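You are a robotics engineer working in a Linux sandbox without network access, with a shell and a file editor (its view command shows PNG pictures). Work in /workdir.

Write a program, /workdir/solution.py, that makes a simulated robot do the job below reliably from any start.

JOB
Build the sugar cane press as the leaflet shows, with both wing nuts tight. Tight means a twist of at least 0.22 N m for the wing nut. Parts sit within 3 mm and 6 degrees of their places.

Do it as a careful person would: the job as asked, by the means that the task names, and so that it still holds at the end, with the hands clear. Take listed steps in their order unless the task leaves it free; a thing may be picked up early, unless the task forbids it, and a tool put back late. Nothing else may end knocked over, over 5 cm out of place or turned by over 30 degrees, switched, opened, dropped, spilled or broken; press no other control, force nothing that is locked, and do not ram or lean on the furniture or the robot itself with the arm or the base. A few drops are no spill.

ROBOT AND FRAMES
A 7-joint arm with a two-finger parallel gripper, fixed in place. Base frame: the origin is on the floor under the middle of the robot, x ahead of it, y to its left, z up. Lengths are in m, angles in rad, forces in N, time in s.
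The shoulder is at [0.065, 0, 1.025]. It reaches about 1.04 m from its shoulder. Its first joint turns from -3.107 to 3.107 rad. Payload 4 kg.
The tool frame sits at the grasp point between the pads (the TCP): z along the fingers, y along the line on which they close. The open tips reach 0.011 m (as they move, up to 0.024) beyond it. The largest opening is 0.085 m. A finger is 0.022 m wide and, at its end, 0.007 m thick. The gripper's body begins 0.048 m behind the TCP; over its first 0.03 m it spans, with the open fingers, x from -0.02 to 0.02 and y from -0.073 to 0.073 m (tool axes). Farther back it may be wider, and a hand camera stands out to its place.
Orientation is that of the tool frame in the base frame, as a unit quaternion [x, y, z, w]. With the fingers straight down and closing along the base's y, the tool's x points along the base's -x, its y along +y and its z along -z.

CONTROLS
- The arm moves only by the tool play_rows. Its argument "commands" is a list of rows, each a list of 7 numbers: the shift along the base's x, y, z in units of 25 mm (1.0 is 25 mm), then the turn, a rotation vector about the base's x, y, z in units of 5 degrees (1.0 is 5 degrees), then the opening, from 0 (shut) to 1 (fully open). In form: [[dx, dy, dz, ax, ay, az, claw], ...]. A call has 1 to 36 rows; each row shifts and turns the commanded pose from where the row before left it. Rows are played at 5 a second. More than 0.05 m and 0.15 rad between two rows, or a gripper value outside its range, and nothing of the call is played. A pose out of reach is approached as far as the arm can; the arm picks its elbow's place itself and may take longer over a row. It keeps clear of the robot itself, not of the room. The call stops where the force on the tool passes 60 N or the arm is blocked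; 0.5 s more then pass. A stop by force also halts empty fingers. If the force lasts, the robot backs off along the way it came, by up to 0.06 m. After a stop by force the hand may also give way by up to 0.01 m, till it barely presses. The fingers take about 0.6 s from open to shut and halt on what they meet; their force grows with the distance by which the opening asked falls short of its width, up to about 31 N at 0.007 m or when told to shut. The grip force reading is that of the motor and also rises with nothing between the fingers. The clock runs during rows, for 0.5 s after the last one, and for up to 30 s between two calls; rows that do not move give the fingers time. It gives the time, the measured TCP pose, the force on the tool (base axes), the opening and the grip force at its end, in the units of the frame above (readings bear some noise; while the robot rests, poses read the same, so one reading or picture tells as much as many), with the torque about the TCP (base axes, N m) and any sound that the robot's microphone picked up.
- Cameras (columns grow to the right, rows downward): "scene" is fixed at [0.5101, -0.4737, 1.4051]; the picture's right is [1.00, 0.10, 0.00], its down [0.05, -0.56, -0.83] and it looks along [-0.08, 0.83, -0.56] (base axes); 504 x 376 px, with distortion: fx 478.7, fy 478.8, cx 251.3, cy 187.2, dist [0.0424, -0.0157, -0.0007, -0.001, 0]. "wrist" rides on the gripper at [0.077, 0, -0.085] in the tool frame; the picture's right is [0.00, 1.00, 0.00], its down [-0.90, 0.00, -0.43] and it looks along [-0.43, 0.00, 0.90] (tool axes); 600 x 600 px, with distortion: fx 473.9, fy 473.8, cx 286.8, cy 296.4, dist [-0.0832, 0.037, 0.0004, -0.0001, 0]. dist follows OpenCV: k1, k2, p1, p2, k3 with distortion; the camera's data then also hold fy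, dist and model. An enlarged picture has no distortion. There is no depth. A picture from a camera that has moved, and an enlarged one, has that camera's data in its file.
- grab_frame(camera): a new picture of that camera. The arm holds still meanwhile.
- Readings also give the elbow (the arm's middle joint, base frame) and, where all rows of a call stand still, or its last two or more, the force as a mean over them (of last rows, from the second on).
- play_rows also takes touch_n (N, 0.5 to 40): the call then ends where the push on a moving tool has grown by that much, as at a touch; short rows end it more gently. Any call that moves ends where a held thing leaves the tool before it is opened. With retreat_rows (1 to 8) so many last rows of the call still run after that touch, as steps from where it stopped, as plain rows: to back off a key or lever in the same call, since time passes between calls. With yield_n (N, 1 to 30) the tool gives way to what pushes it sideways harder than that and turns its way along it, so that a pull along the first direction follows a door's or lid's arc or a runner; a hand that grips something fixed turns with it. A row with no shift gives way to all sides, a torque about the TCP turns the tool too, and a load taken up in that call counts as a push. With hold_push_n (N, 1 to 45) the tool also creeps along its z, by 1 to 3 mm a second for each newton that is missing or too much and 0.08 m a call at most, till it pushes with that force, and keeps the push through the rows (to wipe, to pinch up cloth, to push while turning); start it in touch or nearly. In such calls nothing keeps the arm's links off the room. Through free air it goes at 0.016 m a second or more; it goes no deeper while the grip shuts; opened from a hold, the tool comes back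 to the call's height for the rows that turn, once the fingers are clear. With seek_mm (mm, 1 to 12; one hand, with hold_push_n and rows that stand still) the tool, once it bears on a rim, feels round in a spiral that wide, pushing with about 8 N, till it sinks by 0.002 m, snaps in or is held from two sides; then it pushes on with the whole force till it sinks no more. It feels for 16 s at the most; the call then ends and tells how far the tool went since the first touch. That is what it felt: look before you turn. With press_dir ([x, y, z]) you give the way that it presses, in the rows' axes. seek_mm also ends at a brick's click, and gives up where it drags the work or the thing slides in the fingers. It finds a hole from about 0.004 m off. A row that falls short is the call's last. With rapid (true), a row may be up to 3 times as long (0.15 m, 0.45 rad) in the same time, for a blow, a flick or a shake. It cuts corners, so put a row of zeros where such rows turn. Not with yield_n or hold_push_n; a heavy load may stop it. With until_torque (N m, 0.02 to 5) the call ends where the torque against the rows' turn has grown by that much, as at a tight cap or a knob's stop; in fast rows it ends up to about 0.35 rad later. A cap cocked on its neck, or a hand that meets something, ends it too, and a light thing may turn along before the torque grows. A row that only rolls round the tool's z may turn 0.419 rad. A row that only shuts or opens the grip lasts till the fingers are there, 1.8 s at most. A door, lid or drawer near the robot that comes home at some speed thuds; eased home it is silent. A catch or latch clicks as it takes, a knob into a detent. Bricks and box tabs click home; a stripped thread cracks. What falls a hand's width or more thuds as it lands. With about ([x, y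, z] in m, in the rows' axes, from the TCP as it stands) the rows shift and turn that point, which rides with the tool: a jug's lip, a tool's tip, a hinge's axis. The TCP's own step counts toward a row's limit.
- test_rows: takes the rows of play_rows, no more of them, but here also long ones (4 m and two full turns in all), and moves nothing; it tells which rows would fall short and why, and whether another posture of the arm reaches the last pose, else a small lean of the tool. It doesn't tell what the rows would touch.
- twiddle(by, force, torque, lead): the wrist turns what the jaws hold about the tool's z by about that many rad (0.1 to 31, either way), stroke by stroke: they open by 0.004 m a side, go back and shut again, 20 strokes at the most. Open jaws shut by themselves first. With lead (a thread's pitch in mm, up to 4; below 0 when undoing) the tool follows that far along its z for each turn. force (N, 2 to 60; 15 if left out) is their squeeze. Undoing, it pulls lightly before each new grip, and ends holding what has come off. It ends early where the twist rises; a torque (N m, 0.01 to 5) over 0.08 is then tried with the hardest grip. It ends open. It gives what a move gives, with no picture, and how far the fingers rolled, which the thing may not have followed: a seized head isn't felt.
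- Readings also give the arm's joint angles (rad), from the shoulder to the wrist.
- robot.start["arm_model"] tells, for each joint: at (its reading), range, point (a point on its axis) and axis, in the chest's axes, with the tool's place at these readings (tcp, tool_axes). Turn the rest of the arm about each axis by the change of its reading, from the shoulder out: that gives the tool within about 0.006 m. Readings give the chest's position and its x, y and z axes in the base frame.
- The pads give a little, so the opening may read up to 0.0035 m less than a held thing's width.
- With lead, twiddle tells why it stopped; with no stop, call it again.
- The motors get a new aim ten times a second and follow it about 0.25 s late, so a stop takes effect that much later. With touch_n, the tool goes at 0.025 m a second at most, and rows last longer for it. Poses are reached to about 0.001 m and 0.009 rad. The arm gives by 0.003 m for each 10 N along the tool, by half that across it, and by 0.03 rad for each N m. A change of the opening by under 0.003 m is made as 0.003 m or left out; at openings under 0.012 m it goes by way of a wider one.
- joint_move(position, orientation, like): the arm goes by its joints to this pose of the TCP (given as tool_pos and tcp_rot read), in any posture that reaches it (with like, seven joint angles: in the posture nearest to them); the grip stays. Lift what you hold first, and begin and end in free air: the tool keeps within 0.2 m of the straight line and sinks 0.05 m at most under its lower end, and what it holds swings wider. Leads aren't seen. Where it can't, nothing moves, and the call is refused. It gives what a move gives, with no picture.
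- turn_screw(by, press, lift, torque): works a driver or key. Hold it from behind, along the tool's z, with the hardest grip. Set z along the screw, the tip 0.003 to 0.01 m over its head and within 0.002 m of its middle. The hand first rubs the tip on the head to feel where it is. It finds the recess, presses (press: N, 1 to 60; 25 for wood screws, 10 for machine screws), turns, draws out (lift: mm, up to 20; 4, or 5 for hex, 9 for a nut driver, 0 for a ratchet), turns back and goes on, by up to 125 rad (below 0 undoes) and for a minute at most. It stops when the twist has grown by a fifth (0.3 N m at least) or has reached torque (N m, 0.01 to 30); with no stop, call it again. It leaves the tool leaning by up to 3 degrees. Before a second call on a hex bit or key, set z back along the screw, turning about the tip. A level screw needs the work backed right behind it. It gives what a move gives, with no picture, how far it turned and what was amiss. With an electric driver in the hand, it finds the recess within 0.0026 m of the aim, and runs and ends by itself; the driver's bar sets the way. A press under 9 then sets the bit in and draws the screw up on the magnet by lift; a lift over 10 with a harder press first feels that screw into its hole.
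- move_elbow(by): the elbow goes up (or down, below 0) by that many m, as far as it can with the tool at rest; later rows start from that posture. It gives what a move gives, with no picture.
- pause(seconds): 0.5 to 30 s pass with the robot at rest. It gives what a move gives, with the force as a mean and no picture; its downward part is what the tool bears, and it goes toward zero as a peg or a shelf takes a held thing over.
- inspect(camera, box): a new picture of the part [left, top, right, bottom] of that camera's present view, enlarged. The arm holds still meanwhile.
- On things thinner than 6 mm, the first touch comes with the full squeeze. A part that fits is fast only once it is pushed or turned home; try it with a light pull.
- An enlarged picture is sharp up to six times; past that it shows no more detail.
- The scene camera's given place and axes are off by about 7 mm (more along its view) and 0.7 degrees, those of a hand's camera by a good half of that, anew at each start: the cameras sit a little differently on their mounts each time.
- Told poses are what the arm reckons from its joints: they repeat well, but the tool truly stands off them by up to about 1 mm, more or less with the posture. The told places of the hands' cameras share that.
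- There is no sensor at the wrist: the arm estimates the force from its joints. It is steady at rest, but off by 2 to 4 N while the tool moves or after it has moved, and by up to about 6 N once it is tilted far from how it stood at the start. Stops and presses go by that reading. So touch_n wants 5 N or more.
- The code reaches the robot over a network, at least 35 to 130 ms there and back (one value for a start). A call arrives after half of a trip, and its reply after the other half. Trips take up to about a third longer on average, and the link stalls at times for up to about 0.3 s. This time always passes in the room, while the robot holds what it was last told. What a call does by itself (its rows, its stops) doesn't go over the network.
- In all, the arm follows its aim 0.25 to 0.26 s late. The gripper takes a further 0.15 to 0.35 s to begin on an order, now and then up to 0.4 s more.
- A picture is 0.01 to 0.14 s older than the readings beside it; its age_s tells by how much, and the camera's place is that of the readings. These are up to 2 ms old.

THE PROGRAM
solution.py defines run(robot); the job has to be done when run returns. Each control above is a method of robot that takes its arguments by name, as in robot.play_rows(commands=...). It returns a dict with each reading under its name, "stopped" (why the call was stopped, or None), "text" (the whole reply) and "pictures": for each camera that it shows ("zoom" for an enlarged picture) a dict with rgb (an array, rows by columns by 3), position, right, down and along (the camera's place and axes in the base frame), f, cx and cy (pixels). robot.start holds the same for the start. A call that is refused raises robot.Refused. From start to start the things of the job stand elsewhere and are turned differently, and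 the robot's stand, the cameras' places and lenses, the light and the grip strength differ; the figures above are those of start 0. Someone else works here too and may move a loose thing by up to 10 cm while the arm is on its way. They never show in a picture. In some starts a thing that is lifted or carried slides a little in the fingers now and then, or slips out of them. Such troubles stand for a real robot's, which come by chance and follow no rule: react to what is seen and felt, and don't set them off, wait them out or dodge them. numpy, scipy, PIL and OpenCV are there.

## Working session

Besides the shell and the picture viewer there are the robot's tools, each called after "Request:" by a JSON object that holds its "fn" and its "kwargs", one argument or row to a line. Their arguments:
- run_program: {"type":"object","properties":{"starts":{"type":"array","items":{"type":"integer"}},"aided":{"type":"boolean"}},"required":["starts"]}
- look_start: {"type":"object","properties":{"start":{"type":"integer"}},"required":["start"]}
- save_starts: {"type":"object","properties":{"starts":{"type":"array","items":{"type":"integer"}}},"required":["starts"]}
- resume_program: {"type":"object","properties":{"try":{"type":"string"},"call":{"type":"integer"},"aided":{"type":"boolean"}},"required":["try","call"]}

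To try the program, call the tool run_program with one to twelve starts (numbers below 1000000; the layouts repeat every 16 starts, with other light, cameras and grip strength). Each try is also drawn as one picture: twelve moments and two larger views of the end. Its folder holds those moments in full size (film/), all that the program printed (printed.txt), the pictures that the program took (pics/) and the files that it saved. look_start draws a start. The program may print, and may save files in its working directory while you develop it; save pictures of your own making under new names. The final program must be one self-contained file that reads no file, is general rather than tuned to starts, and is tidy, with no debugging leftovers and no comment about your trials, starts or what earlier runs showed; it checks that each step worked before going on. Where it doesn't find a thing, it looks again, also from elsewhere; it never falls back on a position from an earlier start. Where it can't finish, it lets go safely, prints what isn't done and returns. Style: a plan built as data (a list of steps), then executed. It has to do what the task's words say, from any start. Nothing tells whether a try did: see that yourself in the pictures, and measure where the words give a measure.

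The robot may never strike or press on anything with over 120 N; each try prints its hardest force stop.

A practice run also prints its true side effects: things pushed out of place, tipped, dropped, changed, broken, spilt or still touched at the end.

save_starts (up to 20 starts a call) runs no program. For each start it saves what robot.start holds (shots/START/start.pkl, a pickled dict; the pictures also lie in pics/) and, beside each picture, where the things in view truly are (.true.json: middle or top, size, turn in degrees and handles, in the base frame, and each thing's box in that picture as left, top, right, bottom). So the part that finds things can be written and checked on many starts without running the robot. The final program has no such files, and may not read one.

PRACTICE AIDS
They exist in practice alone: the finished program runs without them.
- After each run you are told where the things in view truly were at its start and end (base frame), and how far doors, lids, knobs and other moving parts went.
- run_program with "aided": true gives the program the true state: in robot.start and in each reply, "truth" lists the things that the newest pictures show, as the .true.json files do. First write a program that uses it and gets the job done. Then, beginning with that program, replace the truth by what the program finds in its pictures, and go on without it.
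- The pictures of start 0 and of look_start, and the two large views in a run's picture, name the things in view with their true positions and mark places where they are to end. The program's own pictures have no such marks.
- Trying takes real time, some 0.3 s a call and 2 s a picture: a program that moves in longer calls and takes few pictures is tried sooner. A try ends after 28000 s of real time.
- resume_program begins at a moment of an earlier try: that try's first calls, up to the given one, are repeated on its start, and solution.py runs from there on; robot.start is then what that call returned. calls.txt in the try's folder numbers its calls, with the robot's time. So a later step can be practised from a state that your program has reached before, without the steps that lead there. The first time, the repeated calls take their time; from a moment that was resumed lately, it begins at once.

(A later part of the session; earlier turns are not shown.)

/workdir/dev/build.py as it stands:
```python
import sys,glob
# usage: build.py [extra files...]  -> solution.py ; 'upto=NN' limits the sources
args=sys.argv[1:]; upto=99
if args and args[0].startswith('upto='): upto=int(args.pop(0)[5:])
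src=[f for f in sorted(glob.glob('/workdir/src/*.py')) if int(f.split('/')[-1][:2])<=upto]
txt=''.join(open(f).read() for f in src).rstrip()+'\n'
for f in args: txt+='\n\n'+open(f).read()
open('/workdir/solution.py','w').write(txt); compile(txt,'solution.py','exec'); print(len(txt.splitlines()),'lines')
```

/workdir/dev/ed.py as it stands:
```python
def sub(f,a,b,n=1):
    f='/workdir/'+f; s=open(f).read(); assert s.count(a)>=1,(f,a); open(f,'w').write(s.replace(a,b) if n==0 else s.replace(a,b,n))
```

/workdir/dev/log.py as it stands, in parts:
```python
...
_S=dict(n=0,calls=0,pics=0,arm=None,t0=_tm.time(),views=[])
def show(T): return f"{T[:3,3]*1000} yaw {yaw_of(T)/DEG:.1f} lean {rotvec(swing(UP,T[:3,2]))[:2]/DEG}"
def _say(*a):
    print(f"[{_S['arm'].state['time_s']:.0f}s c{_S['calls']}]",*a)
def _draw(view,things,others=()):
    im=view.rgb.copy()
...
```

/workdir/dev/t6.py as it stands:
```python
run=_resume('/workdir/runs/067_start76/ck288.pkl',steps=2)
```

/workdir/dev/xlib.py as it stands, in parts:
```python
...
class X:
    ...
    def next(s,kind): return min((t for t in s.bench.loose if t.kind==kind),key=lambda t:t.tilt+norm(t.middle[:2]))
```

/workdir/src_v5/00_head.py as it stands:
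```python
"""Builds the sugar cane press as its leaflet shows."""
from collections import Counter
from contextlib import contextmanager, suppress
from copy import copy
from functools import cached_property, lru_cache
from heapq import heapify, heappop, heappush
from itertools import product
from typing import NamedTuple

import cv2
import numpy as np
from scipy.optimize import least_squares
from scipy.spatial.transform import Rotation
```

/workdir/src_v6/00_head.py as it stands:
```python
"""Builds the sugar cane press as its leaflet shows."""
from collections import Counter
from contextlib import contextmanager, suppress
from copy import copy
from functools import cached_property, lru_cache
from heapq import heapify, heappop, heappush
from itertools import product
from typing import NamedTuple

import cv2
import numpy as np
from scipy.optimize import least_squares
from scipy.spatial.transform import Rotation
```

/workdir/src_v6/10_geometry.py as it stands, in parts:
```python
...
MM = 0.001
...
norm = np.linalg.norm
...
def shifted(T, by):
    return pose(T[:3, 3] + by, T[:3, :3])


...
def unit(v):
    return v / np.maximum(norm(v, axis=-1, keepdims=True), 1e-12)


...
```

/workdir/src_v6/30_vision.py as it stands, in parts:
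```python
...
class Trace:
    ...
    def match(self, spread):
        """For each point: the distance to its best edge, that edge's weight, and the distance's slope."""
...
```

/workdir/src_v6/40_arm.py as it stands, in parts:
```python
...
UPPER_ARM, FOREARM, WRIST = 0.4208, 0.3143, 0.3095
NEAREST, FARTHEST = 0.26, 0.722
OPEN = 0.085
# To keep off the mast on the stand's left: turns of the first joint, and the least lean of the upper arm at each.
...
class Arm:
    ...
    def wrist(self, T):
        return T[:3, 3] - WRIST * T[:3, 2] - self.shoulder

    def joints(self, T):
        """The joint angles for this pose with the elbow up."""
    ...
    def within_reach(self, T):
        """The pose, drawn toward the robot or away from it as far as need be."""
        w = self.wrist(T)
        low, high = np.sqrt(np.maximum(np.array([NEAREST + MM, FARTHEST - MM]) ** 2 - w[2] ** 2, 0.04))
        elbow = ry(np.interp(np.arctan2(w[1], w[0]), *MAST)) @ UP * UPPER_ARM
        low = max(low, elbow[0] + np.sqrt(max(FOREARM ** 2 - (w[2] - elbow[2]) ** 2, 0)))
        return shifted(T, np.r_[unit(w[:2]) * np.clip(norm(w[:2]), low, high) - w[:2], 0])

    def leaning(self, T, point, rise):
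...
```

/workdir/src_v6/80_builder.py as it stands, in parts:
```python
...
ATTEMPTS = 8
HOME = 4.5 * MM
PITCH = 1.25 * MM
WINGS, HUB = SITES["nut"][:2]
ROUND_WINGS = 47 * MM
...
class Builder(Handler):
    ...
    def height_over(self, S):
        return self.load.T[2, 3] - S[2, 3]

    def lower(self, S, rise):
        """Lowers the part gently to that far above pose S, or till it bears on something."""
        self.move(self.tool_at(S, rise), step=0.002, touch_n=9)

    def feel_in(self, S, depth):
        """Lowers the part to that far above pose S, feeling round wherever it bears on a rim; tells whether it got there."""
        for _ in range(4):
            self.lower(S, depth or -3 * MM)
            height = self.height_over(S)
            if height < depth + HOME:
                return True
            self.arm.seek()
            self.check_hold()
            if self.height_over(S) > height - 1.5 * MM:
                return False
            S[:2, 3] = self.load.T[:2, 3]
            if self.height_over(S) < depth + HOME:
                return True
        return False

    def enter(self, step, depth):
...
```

View /tmp/m1.png

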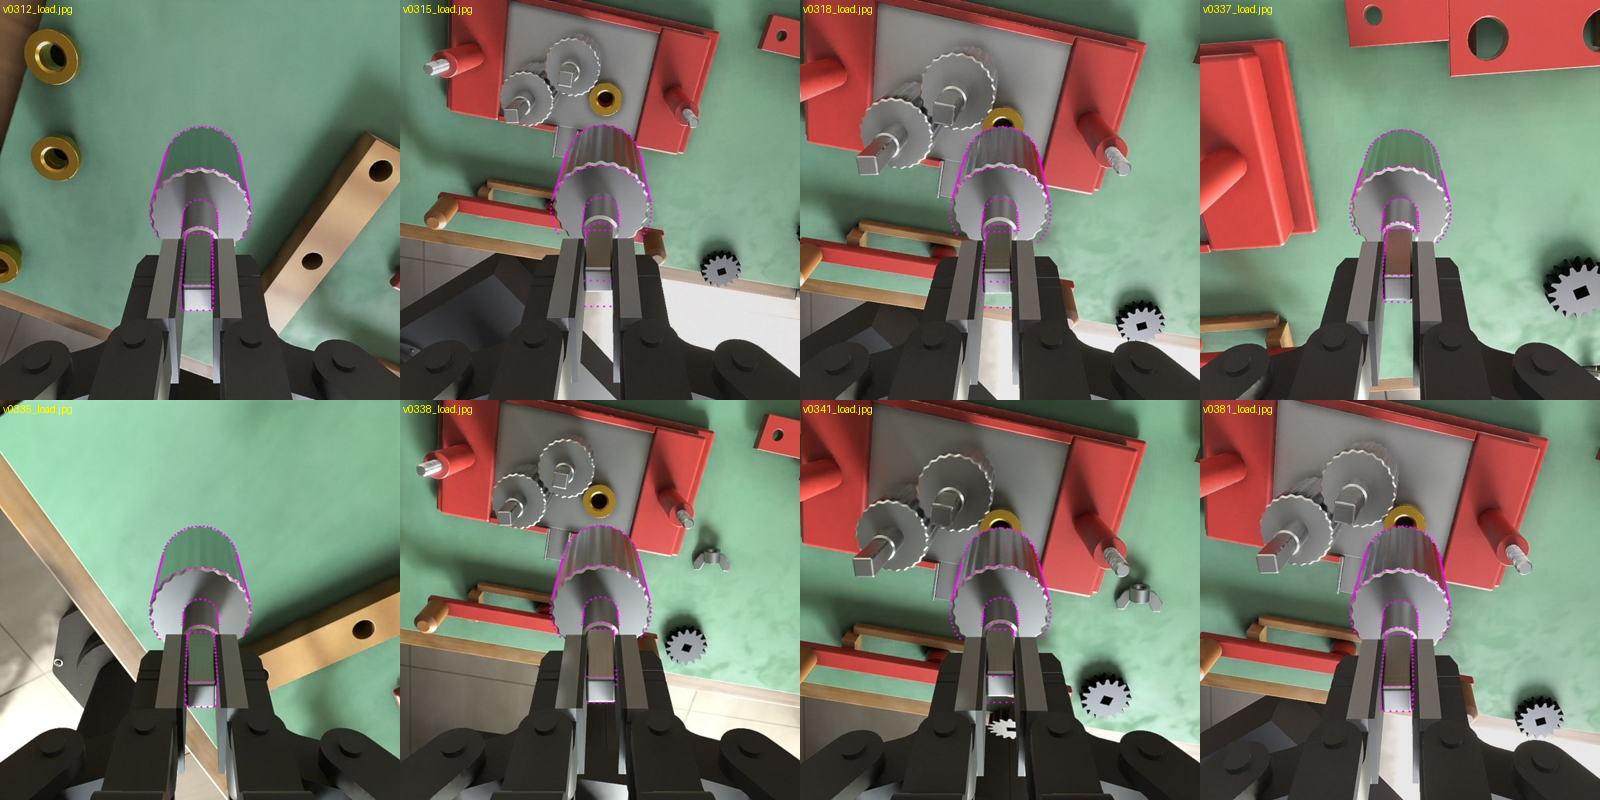

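```bash
cd /workdir && cat src/50_bench.py; grep -E "^\[(26[0-9]|27[0-9]|28[0-9]|32[89])s" runs/067_start63/printed.txt | grep "out of reach" | cut -c1-420 | head -8; sed -n 245,280p runs/067_start63/calls.txt | tr '\n' ';'
```

```text
# ---------------------------------------------------------------- the bench, and ways across it
BOARD_THICKNESS = 0.012
SLACK = {"board": 0.6 * MM, "holders": 2 * MM, "leaflet": 8 * MM, "base": 0.5 * MM}


class Bench:
    """What stands where on the table."""

    def __init__(self, board):
        self.board = board
        self.fixed = [board, Thing("holders", board.T)]
        self.loose, self.built, self.awkward, self.front = [], [], [], 0.25

    @property
    def top(self):
        return self.board.T[2, 3]

    @property
    def things(self):
        return self.fixed + self.built + self.loose

    def around(self, thing):
        """The things that could hide some of this one."""
        return [t for t in self.things if t is not thing and t is not self.board
                and norm(t.middle - thing.middle) < t.shape.radius + thing.shape.radius + 0.1]

    def room(self, points, need=0.0, enough=0.03):
        """How far the points keep from everything, beyond what they need; for several sets of points, one value each."""
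        need = np.broadcast_to(need, points.shape[:-1])
        room = np.minimum(enough, points[..., 2] - need - (self.top - BOARD_THICKNESS) - SLACK["board"])
        low, high = points.reshape(-1, 3).min(0), points.reshape(-1, 3).max(0)
        for thing in self.things:
            if norm(thing.middle - np.clip(thing.middle, low, high)) < thing.shape.radius + need.max() + enough + 0.01:
                extra = need + SLACK.get(thing.kind, 2 * MM if thing in self.loose else 0.5 * MM)
                own = apply(inv(thing.T), points)
                near = np.maximum(thing.shape.low - own, own - thing.shape.high).max(-1) - extra < room
                room[near] = np.minimum(room[near], thing.shape.distance(own[near]) - extra[near])
        return room.min(-1)

    def hand_room(self, T, gap, enough=0.03):
        points, need = hand_points(round(gap / MM))
        return self.room(apply(T, points), need, enough)

    @contextmanager
    def without(self, part):
        self.loose.remove(part)
        try:
            yield
        finally:
            self.loose.append(part)


def lean_and_heading(T):
    lean = swing(-UP, T[:3, 2])
    return rotvec(lean), yaw_of(lean.T @ T[:3, :3] @ DOWN)


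def tool_pose(at, heading, lean=(0, 0, 0)):
    return pose(at, rot(lean) @ rz(heading) @ DOWN)


def crossing(arm, start, goal):
    """Poses from the start to the goal, turning whichever way keeps the last joint inside its range."""
    (lean0, heading0), (lean1, heading1) = lean_and_heading(start), lean_and_heading(goal)
    shift, ways = goal[:3, 3] - start[:3, 3], []
    for turn in wrap(heading1 - heading0) + np.array([0, -2, 2]) * np.pi:
        n = int(max(norm(shift) / 0.036, np.hypot(turn, norm(lean1 - lean0)) / 0.125)) + 1
        way = [arm.within_reach(tool_pose(start[:3, 3] + s * shift, heading0 + s * turn, lean0 + s * (lean1 - lean0)))
               for s in np.linspace(0, 1, n + 1)]
        end = arm.q[6] + wrap(np.diff([arm.joints(T)[6] for T in [arm.T, *way]])).sum()
        ways.append((abs(end), way))
    return min(ways, key=lambda w: w[0])[1]


def column(arm, T, height):
    """Poses from this one straight up to that height, as far as the reach allows."""
    n = int(np.ceil((height - T[2, 3]) / 0.036))
    return [arm.within_reach(shifted(T, UP * (height - T[2, 3]) * i / n)) for i in range(1, n + 1)]


def route(arm, bench, goal, load):
    """The lowest way up, across and down to the goal that keeps the hand and its load clear."""
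    start, best = arm.T, (-np.inf, None)
    points, need = hand_points(round(max(arm.gap, arm.asked_gap) / MM))
    points, need = np.r_[points[::2], load], np.r_[need[::2], np.zeros(len(load))]
    for height in max(start[2, 3], goal[2, 3]) + np.arange(0, 0.33, 0.03):
        up, down = column(arm, start, height), column(arm, goal, height)[::-1]
        way = up + crossing(arm, ([start] + up)[-1], (down + [goal])[0])[1:-1] + down
        spare = 0.0
        for T in way:
            aside = min(norm((T - end)[:2, 3]) + 0.05 * norm(rotvec(T @ inv(end))) for end in (start, goal))
            wanted = min(0.025, 0.5 * aside - 0.004)
            spare = min(spare, bench.room(apply(T, points), need, wanted) - wanted)
        if spare > best[0]:
            best = spare, way + [goal]
        if spare >= 0:
            break
    return best[1]


[264s c249]    call play_rows stop:  F [-1.2 -0.4  3.8] gap 52.8 q3 0.52 ['out of reach, approached as far as the arm can: row 10 (row 10: joint 6 at its end (1 is at the shoulder); short by 0.004 m and 0.07 rad)']
[266s c251]    call play_rows stop:  F [-2.  -0.5  3.2] gap 52.8 q3 0.61 ['out of reach, approached as far as the arm can: row 1 (row 1: joint 6 at its end (1 is at the shoulder); short by 0.005 m and 0.052 rad)']
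[268s c253]    call play_rows stop:  F [ 0.9 -0.1  3.3] gap 52.8 q3 0.54 ['out of reach, approached as far as the arm can: row 1 (row 1: joint 6 at its end (1 is at the shoulder); short by 0.005 m and 0.052 rad)']
[270s c255]    call play_rows stop:  F [-1.7  0.9  3.3] gap 52.8 q3 0.53 ['out of reach, approached as far as the arm can: row 1 (row 1: joint 6 at its end (1 is at the shoulder); short by 0.004 m and 0.052 rad)']
[271s c257]    call play_rows stop:  F [0.  0.6 2.6] gap 52.8 q3 0.48 ['out of reach, approached as far as the arm can: row 1 (row 1: joint 6 at its end (1 is at the shoulder); short by 0.004 m and 0.035 rad)']
[275s c261]    call play_rows stop:  F [-0.1  1.7  2.8] gap 60.9 q3 0.54 ['out of reach, approached as far as the arm can: row 1 (row 1: joint 6 at its end (1 is at the shoulder); short by 0.01 m and 0.017 rad)']
[277s c262]    call play_rows stop:  F [-0.4 -0.9  3.1] gap 84.7 q3 0.54 ['out of reach, approached as far as the arm can: row 1 (row 1: joint 6 at its end (1 is at the shoulder); short by 0.013 m and 0.017 rad)']
[278s c264]    call play_rows stop:  F [ 0.  -0.3  2.9] gap 84.7 q3 0.54 ['out of reach, approached as far as the arm can: row 1 (row 1: joint 6 at its end (1 is at the shoulder); short by 0.028 m and 0.0 rad)']
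245 257.1 s play_rows;246 257.1 s inspect;247 258.9 s play_rows;248 259.0 s inspect;249 264.2 s play_rows;250 265.0 s joint_move;251 265.8 s play_rows;252 267.0 s joint_move;253 267.8 s play_rows;254 268.8 s joint_move;255 269.6 s play_rows;256 270.5 s joint_move;257 271.2 s play_rows;258 272.4 s joint_move;259 273.5 s play_rows;260 274.7 s play_rows;261 275.4 s play_rows;262 276.8 s play_rows;263 277.6 s joint_move;264 278.4 s play_rows;265 279.2 s joint_move;266 280.0 s play_rows;267 280.8 s joint_move;268 281.6 s play_rows;269 282.6 s joint_move;270 283.4 s play_rows;271 284.5 s joint_move;272 284.6 s inspect;273 284.7 s inspect;274 285.8 s play_rows;275 286.7 s joint_move;276 287.4 s play_rows;277 288.2 s joint_move;278 291.2 s play_rows;279 292.8 s joint_move;280 293.7 s play_rows;
```

```bash
cd /workdir && cat src/55_grips.py
```

```text
# ---------------------------------------------------------------- choosing grips
class Site(NamedTuple):
    """Where the pads can pinch a part, in mm and degrees."""
    middle: tuple       # midway between the pads
    span: tuple         # from one pad to the other
    length: float       # of the lines of touch, along the part's axis
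    depth: float        # how far the tips should pass the middle
    turns: tuple = ()   # at which it repeats round the axis; none for all round
    cost: float = 0.0


class Rest(NamedTuple):
    """A way in which a part lies on the board, in degrees."""
    tilt: float
    slack: float        # let go this far off it, the part still falls into it
    cost: float = 0.0
    turns: tuple = ()


# A part is fitted by its first site, with the hand along its axis.
SITES = {
    "bush": [Site((0, 0, 15.6), (0, 30, 0), 8, 3), Site((0, 0, 5.5), (0, 20.8, 0), 9, 3, cost=0.5),
             Site((0, 9, 9.8), (0, 0, 19.6), 0, 4, cost=2)],
    "roller": [Site((0, 0, 119), (0, 9.6, 0), 17, 9, (0, 90, 180, 270)), Site((0, 0, 52), (0, 41, 0), 20, 10),
               Site((0, 0, 88), (0, 14, 0), 12, 6, cost=1)],
    "plate": [Site((0, 0, 6), (0, 68, 0), 12, 4, (0, 180)), Site((68, 0, 6), (0, 30, 0), 12, 4, (0, 180)),
              Site((0, 29, 6), (0, 0, 12), 0, 7, (0, 180), 2)],
    "nut": [Site((0, 0, 17), (37.5, 0, 0), 7, 8.5, (0, 180)), Site((0, 0, 6), (0, 16.9, 0), 10, 3, cost=1),
            Site((0, 6.6, 6), (0, 0, 11.9), 0, 4, cost=0.5), Site((0, 0, 6), (0, 16.9, 11.9), 0, 4, cost=1.5),
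            Site((0, 0, 0), (16.9, 0, 0), 0, 2, (0, 180), 2)],
    "gear": [Site((0, 0, 6), (0, 48.1, 0), 12, 3.5, tuple(np.arange(16) * 22.5 + 11.25)),
             Site((0, 15, 6), (0, 0, 12), 0, 5, cost=1)],
    "bar": [Site((0, 0, 25), (0, 18, 0), 10, 4, (0, 180)), Site((26, 0, 25), (0, 0, 10), 0, 6, (0, 180)),
            Site((113, 0, 52), (21.8, 0, 0), 20, 6, (0, 180))],
}
RESTS = {
    "bush": [Rest(0, 16), Rest(70, 20, 4)],
    "roller": [Rest(0, 0), Rest(90, 0, 5)],
    "plate": [Rest(0, 40)],
    "nut": [Rest(0, 35), Rest(90, 8, 10, (90, 270)), Rest(123, 36, 20, (90, 270))],
    "gear": [Rest(0, 40)],
    "bar": [Rest(0, 6), Rest(92, 0, 25, (90, 270))],
}
PLAYS = (6 * MM, 4.5 * MM, 3 * MM)
MOST_LEAN = 60 * DEG


class Grip(NamedTuple):
    """The tool's pose in a part's frame, the width between the pads and their play on each side when open."""
    T: np.ndarray
    width: float
    play: float = PLAYS[-1]

    @property
    def opening(self):
        return min(OPEN, self.width + 2 * self.play)


def way_out(T):
    """The direction nearest to straight up in which the open fingers slide off a part."""
    return unit(UP - T[2, 1] * T[:3, 1])


def way_from_under(T):
    """The level shift that draws the lower finger out from under a part; none unless the hand lies on its side."""
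    return -unit(T[:3, 2] * [1, 1, 0]) * 0.018 * (abs(T[2, 1]) > 0.45)


def grip_room(arm, bench, part_pose, grip):
    """The room that the hand has in coming to a part, shutting on it and leaving; below zero if it can't."""
    T = part_pose @ grip.T
    room = 0.01 if arm.reaches(T) and arm.reaches(shifted(T, way_out(T) * 0.015)) else -1.0
    for rise, gap in ((0, grip.opening), (0, grip.width), (0.012, grip.opening), (0.03, grip.opening)):
        if room >= 0:
            room = bench.hand_room(shifted(T, way_out(T) * rise), gap, room)
    return room


def spares(points, gap, play):
    """For each set of points in the tool frame: whether the hand keeps off them as it shuts by that play to that gap."""
    clear, (x, y, z) = True, np.moveaxis(points, -1, 0) / MM
    y = np.abs(y)
    for n, (x0, x1, y0, y1, z0, z1) in enumerate(hand_boxes(gap)):
        if y1 > 0:
            m = 0.8 if n < 4 else 4
            clear &= ~((x > x0 - m) & (x < x1 + m) & (y > y0) & (y < y1 + play / MM) & (z > z0 - m) & (z < z1 + m)).any(-1)
    return clear


def rests(kind, T):
    """With the tool at this pose in a part's frame: the directions that could be up in putting it down, and their costs."""
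    back, closing = -T[:3, 2], T[:3, 1]
    for rest in RESTS[kind]:
        for turn in np.array(rest.turns) * DEG if rest.turns else [np.arctan2(back[1], back[0])]:
            for share in (0, 0.5, 1) if rest.slack else (0,):
                up = rz(turn) @ ry(rest.tilt * DEG) @ UP
                up = swing(up, back, share * rest.slack * DEG) @ up
                if between(up, back) < MOST_LEAN:
                    yield 3 + rest.cost + 1.5 * share ** 2 + (between(up, back) / 0.7) ** 2 + 6 * (up @ closing) ** 2, up


class Pinch:
    """The hand, turned in one way, at a site of a part."""

    def __init__(self, arm, part, site, middle, span, R, fitting):
        self.part, self.site, self.middle, self.span, self.fitting = part, site, middle, span, fitting
        self.width, self.effort = abs(span @ R[:, 1]), np.inf
        spot = apply(part.T, middle)
        T = part.T @ pose(middle + R[:, 2] * (site.depth * MM - fingertip(self.width)), R)
        leant = arm.leaning(T, spot, 0.017)
        self.T = inv(part.T) @ leant
        if arm.reaches(leant):
            q, lean, slope = arm.joints(leant), between(leant[:3, 2], -UP), np.arcsin(abs(leant[2, 1]))
            askew, lever = between(unit(span), R[:, 1]) + 3 * between(T[:3, 2], leant[:3, 2]), norm((spot - part.middle)[:2])
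            self.effort = (site.cost + (lean / 0.7) ** 2 + (slope / 0.4) ** 2 + (askew / 0.4) ** 2 + lever / 0.012
                           + 0.08 * abs(q[6] - arm.q[6]) + 0.03 * q[6] ** 2)

    def best_grip(self, arm, bench, up):
        """The best place for the pads, with its cost; up is as in rests, or None for fitting the part."""
        grid = product((0,), np.arange(-5.6, 0.1, 0.7)) if up is None else product(range(-8, 9, 2), np.arange(-5.6, 10, 0.7))
        shifts = np.array([(aside, 0, deeper) for aside, deeper in grid]) * MM
        touches = [self.middle + self.span * side + UP * self.site.length * MM * along
                   for side in (0.5, -0.5) for along in (-0.4, 0, 0.4)]
        touches = apply(inv(self.T), touches) - shifts[:, None]
        inside = np.minimum(11 * MM - np.abs(touches[..., 0]), fingertip(self.width) - touches[..., 2])
        cover = np.clip(inside / (4 * MM), 0, 1).reshape(-1, 2, 3).mean(2).min(1)
        points, need = hand_points(round(self.width / MM), 4)
        hands, body = apply(self.T, points + shifts[:, None]), self.part.shape.points
        good, drop = cover > 0.4, np.zeros(len(shifts))
        if up is not None:
            drop = np.maximum((body @ up).min() - (hands @ up - need).min(1) + 1.5 * MM, 0)
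            good &= drop < 1.5 * MM
        good[good] = spares(apply(inv(self.T), body) - shifts[good, None], self.width + 1.8 * MM, PLAYS[0])
        if good.any():
            room = bench.room(apply(self.part.T, hands[good]), need, 2 * MM)
            costs = (3 * (1 - cover) + norm(shifts, axis=1) / 0.025 + drop / (2 * MM))[good] + 0.8 * (1 - room / (2 * MM))
            for i in [i for i in np.argsort(costs) if room[i] >= 0][:4]:
                for play in PLAYS:
                    grip = Grip(self.T @ pose(shifts[good][i]), self.width, play)
                    T = self.part.T @ grip.T
                    passed = np.array([apply(inv(shifted(T, way_out(T) * d)), self.part.points) for d in (0.008, 0.018, 0.035)])
                    if grip_room(arm, bench, self.part.T, grip) >= 0 and spares(passed, grip.opening - 3 * MM, 3 * MM).all():
                        return costs[i] + (PLAYS[0] - play) / (6 * MM), grip
        return np.inf, None


def pinches(arm, part):
    """The ways in which the hand might pinch the part as it lies."""
    up = part.T[2, :3]
    for site in SITES[part.kind]:
        turns = np.array(site.turns) * DEG if site.turns else np.arctan2(up[1], up[0]) + np.arange(0, 360, 15) * DEG
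        for turn, sign in product(turns, (1, -1) if site.span[2] else (1,)):
            middle, span = rz(turn) @ site.middle * MM, rz(turn) @ site.span * sign * MM
            slope = abs(between(up, unit(span)) - np.pi / 2)
            for skew in np.arange(0, min(slope, 25 * DEG) + 4 * DEG, 8 * DEG) if site.turns or site.span[2] else (0,):
                y = swing(unit(span), unit(span - up * (up @ span)), skew) @ unit(span)
                x = unit(np.cross(UP if abs(y[2]) < 0.5 else up, y))
                for pitch in np.arange(-180, 180, 7.5) * DEG if slope - skew < 50 * DEG else ():
                    R = np.c_[x, y, np.cross(x, y)] @ ry(pitch)
                    fitting = site is SITES[part.kind][0] and pitch == skew == 0
                    if between(R[:, 2], -up) < MOST_LEAN and (fitting or slope - skew < 18 * DEG):
                        yield Pinch(arm, part, site, middle, span, R, fitting)


def seating(arm, bench, kind, seat, grip):
    """Of the seat's alike turns, the one that suits this grip best; None if none does."""
    folds, options, best = SHAPES[kind].folds or 24, [], (np.inf, None)
    for k in range(folds):
        S = seat @ pose(R=rz(2 * np.pi * k / folds))
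        q = arm.joints(S @ grip.T)
        options.append((0.1 * abs(q[6] - arm.q[6]) + 0.1 * q[6] ** 2, k, S))
    for cost, _, S in sorted(options):
        if cost < best[0] - 0.1:
            leant = arm.leaning(S @ grip.T, S[:3, 3], 0.017) @ inv(grip.T)
            room = grip_room(arm, bench, leant, grip._replace(play=PLAYS[-1]))
            if room >= 0:
                sides = apply(S @ grip.T, [[0, side * (grip.width / 2 + 0.012), 0] for side in (1, -1)])
                best = min(best, (cost + 1 - bench.room(sides, enough=0.015) / 0.015, S), key=lambda option: option[0])
    return best[1]


def free_spots(arm, bench, near):
    """Places on the board, with what each costs: the roomy ones within easy reach first."""
    grid = np.stack(np.meshgrid(np.arange(-0.39, 0.4, 0.02), np.arange(-0.125, 0.13, 0.018), 0), -1).reshape(-1, 3)
    spots = apply(bench.board.T, grid)
    floor, funnel = (np.concatenate([np.c_[circle(r, n=16), np.full(16, z)] for r, z in rings]) for rings in
                     ([(0.02, 0.011), (0.04, 0.011)], [(0.012, 0.032), (0.02, 0.06), (0.04, 0.09), (0.05, 0.13)]))
    room = np.minimum(bench.room(spots[:, None] + funnel), 3 * bench.room(spots[:, None] + floor))
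    reach = norm((spots - arm.shoulder)[:, :2], axis=1)
    cost = 2 - room / 0.015 + (np.maximum(np.abs(reach - 0.49) - 0.09, 0) / 0.06) ** 2 + 2 * norm(spots - near, axis=1)
    above = [tool_pose(spot + UP * 0.17 - 0.02 * unit((spot - arm.shoulder) * [1, 1, 0]), 0) for spot in spots]
    cost += np.minimum([norm(arm.within_reach(T) - T) / 0.005 for T in above], 5)
    cost += sum(1.5 * np.exp(-(norm((spots - place)[:, :2], axis=1) / 0.05) ** 2) for place in bench.awkward)
    return [(cost[i], spots[i]) for i in np.argsort(cost)[:90]]


def resting(arm, bench, kind, grip, up, spots):
    """Where on the board to put down a part held by this grip, with that side up; None if there is no place."""
    body, options, grip = SHAPES[kind].points, [], grip._replace(play=PLAYS[-1])
    points, need = hand_points(round(grip.opening / MM), 4)
    rest = pose([*-(swing(up, UP) @ SHAPES[kind].middle)[:2], -(body @ up).min()], swing(up, UP))
    hand = rest @ grip.T
    points, need = np.r_[points, points + way_from_under(hand) @ hand[:3, :3]], np.r_[need, need]
    for (cost, spot), heading in product(spots, np.arange(0, 360, 20) * DEG):
        P = pose(spot, rz(heading)) @ rest
        if arm.reaches(P @ grip.T):
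            q = arm.joints(P @ grip.T)
            radial = abs(P[:2, 2] @ unit((spot - arm.shoulder)[:2]))
            options.append((cost + 0.1 * abs(q[6] - arm.q[6]) + 0.05 * q[6] ** 2 + 0.5 * (q[5] - 1.1) ** 2 + radial, P))
    if not options:
        return None
    costs, poses = map(np.array, zip(*options))
    hands, bodies = apply_each(poses @ grip.T, points), apply_each(poses, body[::len(body) // 100])
    for raised in (hands, bodies):
        raised[..., 2] = np.maximum(raised[..., 2], bench.top + 0.011)
    room = np.minimum(bench.room(hands, need, 0.01), bench.room(bodies, enough=0.01)) - 3 * MM
    overhang = np.maximum(bench.board.shape.low[1] + 0.03 - apply(inv(bench.board.T), bodies)[..., 1].min(1), 0)
    order = [i for i in np.argsort(costs - room / 0.004 + overhang / 0.015) if room[i] >= 0]
    return next((poses[i] for i in order[:20] if grip_room(arm, bench, shifted(poses[i], UP * 5 * MM), grip) >= 0), None)


def plan_taking(arm, bench, part, seat):
    """A grip for the part, and the side to turn up in putting it down again (None if it can go to the seat at once)."""
    ways = [(pinch.effort + cost, pinch, up) for pinch in pinches(arm, part) if pinch.effort < np.inf
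            for cost, up in [*rests(part.kind, pinch.T), *[(0, None)] * int(pinch.fitting and seat is not None)]]
    queue, placeless = [(way[0], n, None) for n, way in enumerate(ways)], Counter()
    heapify(queue)
    with bench.without(part):
        while queue:
            cost, n, grip = heappop(queue)
            _, pinch, up = ways[n]
            if grip is None:
                extra, grip = pinch.best_grip(arm, bench, up)
                if grip:
                    heappush(queue, (cost + 0.7 * extra, n, grip))
            elif up is None:
                if seating(arm, bench, part.kind, seat, grip) is not None:
                    return grip, None
            else:
                lean = tuple(np.round(4 * up @ grip.T[:3, :2]))
                if placeless[lean] < 3 and resting(arm, bench, part.kind, grip, up, free_spots(arm, bench, part.middle)) is not None:
                    return grip, up
                placeless[lean] += 1
    return None


def rough_grips(part, spot):
    """Ways to shut the fingers anyhow on a part at that spot, down to what it lies on, without swinging a long part round."""
    points, grips = part.points, []
    low = max(points[:, 2].min() + 3 * MM, points[norm((points - spot)[:, :2], axis=1) < 0.025, 2].max(initial=0) - 0.03)
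    for pitch, heading in product((0, 25 * DEG), np.arange(0, 360, 15) * DEG):
        tips = pose([*spot[:2], low + 11 * MM * np.sin(pitch)], rz(heading) @ ry(-pitch) @ DOWN)
        x, y, z = apply(inv(tips), points).T
        if ((np.abs(x) < 7 * MM) & (z < -3 * MM)).any():
            y = y[np.abs(x) < 12 * MM]
            grips.append(Grip(inv(part.T) @ tips @ pose([0, y.min() + np.ptp(y) / 2, -fingertip(np.ptp(y))]), np.ptp(y)))
    grips.sort(key=lambda grip: grip.width)
    return [grip for grip in grips if grip.width < min(0.07, grips[0].width + (0.008 if part.shape.radius > 0.04 else 1))
            and spares(apply(inv(grip.T), part.shape.points), grip.width + 3 * MM, 1.5 * MM)]


def plan_dragging(arm, bench, part):
    """For a part that is hemmed in: a rough grip, and a level shift that draws it toward more room; or None."""
    points = part.points[::3]
    on_table = points[:, 2].min() < bench.top - BOARD_THICKNESS / 2
    walls = [t for t in bench.things if t is not part and (on_table or t is not bench.board)]

    def rooms(shift):
        return [min(0.04, *(t.distance(points + share * shift).min() for t in walls)) for share in (0.3, 0.6, 1)]

    def bother(shift):
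        end = part.middle + shift
        by_edge = max(0.07 - bench.front - apply(inv(bench.board.T), end)[1], 0)
        known = any(norm(end - place) < 0.025 for place in bench.awkward)
        return 2 * by_edge + 0.03 * known + 0.15 * abs(norm((end - arm.shoulder)[:2]) - 0.49) - np.mean(rooms(shift))

    shifts = [rz(angle) @ [0.05, 0, 0] for angle in np.arange(0, 360, 15) * DEG]
    shifts = sorted((shift for shift in shifts if min(rooms(shift)) > min(0, *rooms(0)) - MM), key=bother)[:6]
    spots = sorted([part.middle, *points[::len(points) // 16]], key=lambda spot: norm((spot - part.middle)[:2]))
    with bench.without(part):
        grips = (grip for spot in spots for grip in rough_grips(part, spot) if grip_room(arm, bench, part.T, grip) >= 0)
        return next(((grip, shift) for grip in grips for shift in shifts
                     if all(grip_room(arm, bench, shifted(part.T, share * shift), grip) >= 0 for share in (0.5, 1))), None)
```

```bash
cd /workdir && python3 - <<'E'
exec(open('/workdir/dev/ed.py').read())
sub('src/40_arm.py','''        return shifted(T, np.r_[unit(w[:2]) * np.clip(norm(w[:2]), low, high) - w[:2], 0])
''','''        reach = np.clip(norm(w[:2]), low, high)
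        poses = (shifted(T, np.r_[unit(w[:2]) * r - w[:2], 0]) for r in [reach, *np.arange(reach, low, -0.004)[1:30]])
        first = next(poses)
        return next((near for near in chain([first], poses) if self.joints(near)[5] < MOST_BEND), first)
''')
sub('src/40_arm.py','''NEAREST, FARTHEST = 0.26, 0.722
''','''NEAREST, FARTHEST, MOST_BEND = 0.26, 0.722, 2.02
''')
sub('src/80_builder.py','''    def feel_in(self, S, depth):
        """Lowers the part to that far above pose S, feeling round wherever it bears on a rim; tells whether it got there."""
        for _ in range(4):
            self.lower(S, depth or -3 * MM)
            height = self.height_over(S)
            if height < depth + HOME:
                return True
''','''    def feel_in(self, S, depth):
        """Lowers the part to that far above pose S, feeling round wherever it bears on a rim; tells whether it got there."""
        home = depth + HOME + SLIDES.get(self.held.kind, 0)
        for _ in range(4):
            self.lower(S, depth or -3 * MM)
            height = self.height_over(S)
            if height < home:
                return True
''')
sub('src/80_builder.py','''            if self.height_over(S) < depth + HOME:
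                return True
        return False
''','''            if self.height_over(S) < home:
                return True
        return False
''')
sub('src/80_builder.py','''HOME = 4.5 * MM
''','''HOME = 4.5 * MM
SLIDES = {"roller": 5.5 * MM}  # how far a part may have slid down in the fingers without being seen to
''')
E
grep -n "import" src/00_head.py; grep -n "within_reach" src/*.py | wc -l
```

```text
2:from collections import Counter
3:from contextlib import contextmanager, suppress
4:from copy import copy
5:from functools import cached_property, lru_cache
6:from heapq import heapify, heappop, heappush
7:from itertools import product
8:from typing import NamedTuple
10:import cv2
11:import numpy as np
12:from scipy.optimize import least_squares
13:from scipy.spatial.transform import Rotation
16
```

```bash
cd /workdir && python3 - <<'E'
exec(open('/workdir/dev/ed.py').read())
sub('src/40_arm.py','''        reach = np.clip(norm(w[:2]), low, high)
        poses = (shifted(T, np.r_[unit(w[:2]) * r - w[:2], 0]) for r in [reach, *np.arange(reach, low, -0.004)[1:30]])
        first = next(poses)
        return next((near for near in chain([first], poses) if self.joints(near)[5] < MOST_BEND), first)
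''','''        T = shifted(T, np.r_[unit(w[:2]) * np.clip(norm(w[:2]), low, high) - w[:2], 0])
        while self.joints(T)[5] > MOST_BEND and norm(self.wrist(T)[:2]) > low + 4 * MM:
            T = shifted(T, -4 * MM * np.r_[unit(w[:2]), 0])
        return T
''')
E
sed -n 232,237p runs/067_start63/calls.txt; ls runs/067_start63/ck*; echo "run=_resume('/workdir/runs/067_start63/ck235.pkl',steps=1)" > dev/t6.py; python3 dev/build.py dev/log.py dev/t6.py
```

```text
232 247.7 s play_rows
233 248.8 s play_rows
234 249.8 s play_rows
235 249.8 s inspect
236 252.7 s play_rows
237 252.8 s inspect
runs/067_start63/ck120.pkl
runs/067_start63/ck157.pkl
runs/067_start63/ck196.pkl
runs/067_start63/ck21.pkl
runs/067_start63/ck235.pkl
runs/067_start63/ck353.pkl
runs/067_start63/ck381.pkl
runs/067_start63/ck408.pkl
runs/067_start63/ck435.pkl
runs/067_start63/ck521.pkl
runs/067_start63/ck556.pkl
runs/067_start63/ck59.pkl
runs/067_start63/ck609.pkl
runs/067_start63/ck695.pkl
runs/067_start63/ck781.pkl
runs/067_start63/ck813.pkl
runs/067_start63/ck845.pkl
runs/067_start63/ck876.pkl
runs/067_start63/ck90.pkl
2288 lines
```

Request:
{"fn": "resume_program", "kwargs": {
  "try": "067_start63",
  "call": 235
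}}

```text
start 63: the program ran to its end; ended at 320 s after 60 calls; force stops 0; side effects: none; picture: runs/069_start63/film.png
truly, at the start (base frame, m): red press base middle [0.366, 0.39, 0.817], turned -45.0 degrees; brass bush middle [0.153, 0.602, 0.762], turned -134.0 degrees; brass bush middle [0.002, 0.499, 0.762], turned -8.0 degrees; fluted roller middle [0.077, 0.529, 0.773], turned 42.0 degrees; iron gear middle [0.424, 0.499, 0.758], turned -50.0 degrees; brass bush middle [0.15, 0.301, 0.753], turned 11.0 degrees; brass bush middle [0.12, 0.716, 0.762], turned -168.0 degrees; fluted roller middle [0.052, 0.617, 0.816], turned -19.0 degrees; iron gear middle [0.504, 0.423, 0.758], turned -60.0 degrees; brass bush middle [0.208, 0.68, 0.762], turned 11.0 degrees; brass bush middle [0.134, 0.66, 0.762], turned -45.0 degrees; fluted roller middle [0.279, 0.64, 0.816], turned 103.0 degrees; iron gear middle [0.521, 0.13, 0.758], turned -101.0 degrees; red top plate middle [0.612, 0.254, 0.766], turned -45.0 degrees; turning bar middle [0.211, 0.458, 0.787], turned 42.0 degrees; wing nut middle [0.682, 0.082, 0.751], turned -103.0 degrees
truly, at the end (base frame, m): red press base middle [0.366, 0.39, 0.817], turned -45.0 degrees; brass bush middle [0.002, 0.499, 0.762], turned -8.0 degrees; fluted roller middle [0.384, 0.364, 0.84], turned -35.0 degrees; iron gear middle [0.424, 0.499, 0.758], turned -50.0 degrees; brass bush middle [0.15, 0.301, 0.753], turned 11.0 degrees; brass bush middle [0.12, 0.716, 0.762], turned -168.0 degrees; fluted roller middle [0.34, 0.408, 0.84], turned -34.0 degrees; iron gear middle [0.504, 0.423, 0.758], turned -60.0 degrees; fluted roller middle [0.384, 0.408, 0.84], turned 46.0 degrees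; iron gear middle [0.521, 0.13, 0.758], turned -101.0 degrees; red top plate middle [0.612, 0.254, 0.766], turned -45.0 degrees; turning bar middle [0.211, 0.458, 0.787], turned 42.0 degrees; wing nut middle [0.682, 0.082, 0.751], turned -103.0 degrees; wing nut middle [0.363, 0.158, 0.76], turned 30.0 degrees; green work board middle [0.341, 0.365, 0.756], turned -45.0 degrees; bar rest middle [0.262, 0.287, 0.762], turned -45.0 degrees
[250s c235] == fit the right roller
[259s c248]   study roller score 0.53 moved 1.9 tilt 91 [-237.5  -76.7   21.5] yaw -84.1 lean [ -4.3 -90.7]
[259s c248]   plan w41.0 play 6.0 lean 46 up 0 1.3s
[265s c251]    reach_round roller 0.43 shift [ 0.9 -2.   0. ] turn [ 0.2 -0.9 -0.4]
[268s c253]    guarded8 free left [-0.  -0.   0.3] F [ 1.6 -0.3  4.4]
[272s c257]    load 0.25/0.28 gap 41.3 shift [ 0.1  0.2 -0.2] turn [0.1 0.3 0. ]
[277s c260]    load 0.43/0.44 gap 41.3 shift [-0.1  0.  -0.5] turn [-0.  -0.2 -0.2]
[280s c262]    guarded6 free left [0.9 0.  1.4] F [-0.3 -0.8 -2.2]
[284s c265]   put [-310.  -53.    0.] yaw -54.6 lean [-0.  0.]
[292s c272]   study roller score 0.51 moved 0.7 tilt 0 [-309.6  -53.     0. ] yaw 34.9 lean [0.3 0.2]
[292s c272]   plan w9.6 play 6.0 lean 0 up None 0.4s
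[295s c274]    reach_round roller 0.49 shift [ 0.2  0.3 -0. ] turn [-0.1  0.2 -0.2]
[297s c276]    guarded8 free left [-0.1 -0.1  0.1] F [-1.   0.1  3.2]
[301s c280]    load 0.35/0.36 gap 9.5 shift [ 0.2 -0.2 -0.2] turn [ 0.2 -0.2  0.3]
[307s c283]    load 0.35/0.35 gap 9.5 shift [ 0.1 -0.1 -0.1] turn [ 0.1 -0.2 -0.6]
[307s c284]    track_base base 0.62 shift [ 0.1  0.  -0. ] turn [ 0. -0.  0.]
[309s c286]    load 0.33/0.32 gap 9.5 shift [-0.   0.1  0.1] turn [-0.1  0.  -0.4]
[309s c287]    track_base base 0.64 shift [-0.4  0.4  0. ] turn [ 0. -0. -0.]
[316s c290]    guarded9 free left [ 0.3 -0.   4.6] F [-0.4 -0.3 -1.1]
[319s c294]    placed roller 0.55 fill 0.97 shown 0.98
[319s c294]    in place: [-0.2  0.1  0. ] yaw -88.7 lean [0.1 0. ]
LEFT []
```

```bash
cd /workdir && python3 - <<'E'
exec(open('/workdir/dev/ed.py').read())
sub('dev/log.py','''def _say(*a):
    print(f"[{_S['arm'].state['time_s']:.0f}s c{_S['calls']}]",*a)
''','''import builtins as _bi
def _log(*a):
    with open('log.txt','a') as f: _bi.print(*a,file=f)
def print(*a): _log(*a); _bi.print(*a)
def _say(*a):
    _log(f"[{_S['arm'].state['time_s']:.0f}s c{_S['calls']}]",*a)
''')
E
cat > dev/ev.sh <<'E'
#!/bin/bash
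# usage: ev.sh RUN  -> notable events
for d in /workdir/runs/$1_start*; do echo "--- $d"; grep -E "trouble|LOST|BUG|SHORT|NOT ARR|REFIND|SEEK|stop: [a-zA-Z]|DRAG|ROOM|out of reach|sound|heard" $d/log.txt | grep -vE "torque grew|held thing left the tool.* gap (2|3)[0-9]|refused to joint_move|it sank and" | cut -c1-${2:-150}; done
E
cat > dev/sel.sh <<'E'
#!/bin/bash
awk -v a=$2 -v b=$3 '{ if (match($0,/^\[[0-9]+s/)) t=substr($0,2,RLENGTH-2)+0; if (t>=a && t<=b) print }' /workdir/runs/$1/log.txt | cut -c1-${4:-170}
E
chmod +x dev/*.sh; python3 dev/build.py dev/log.py
```

```text
2289 lines
```

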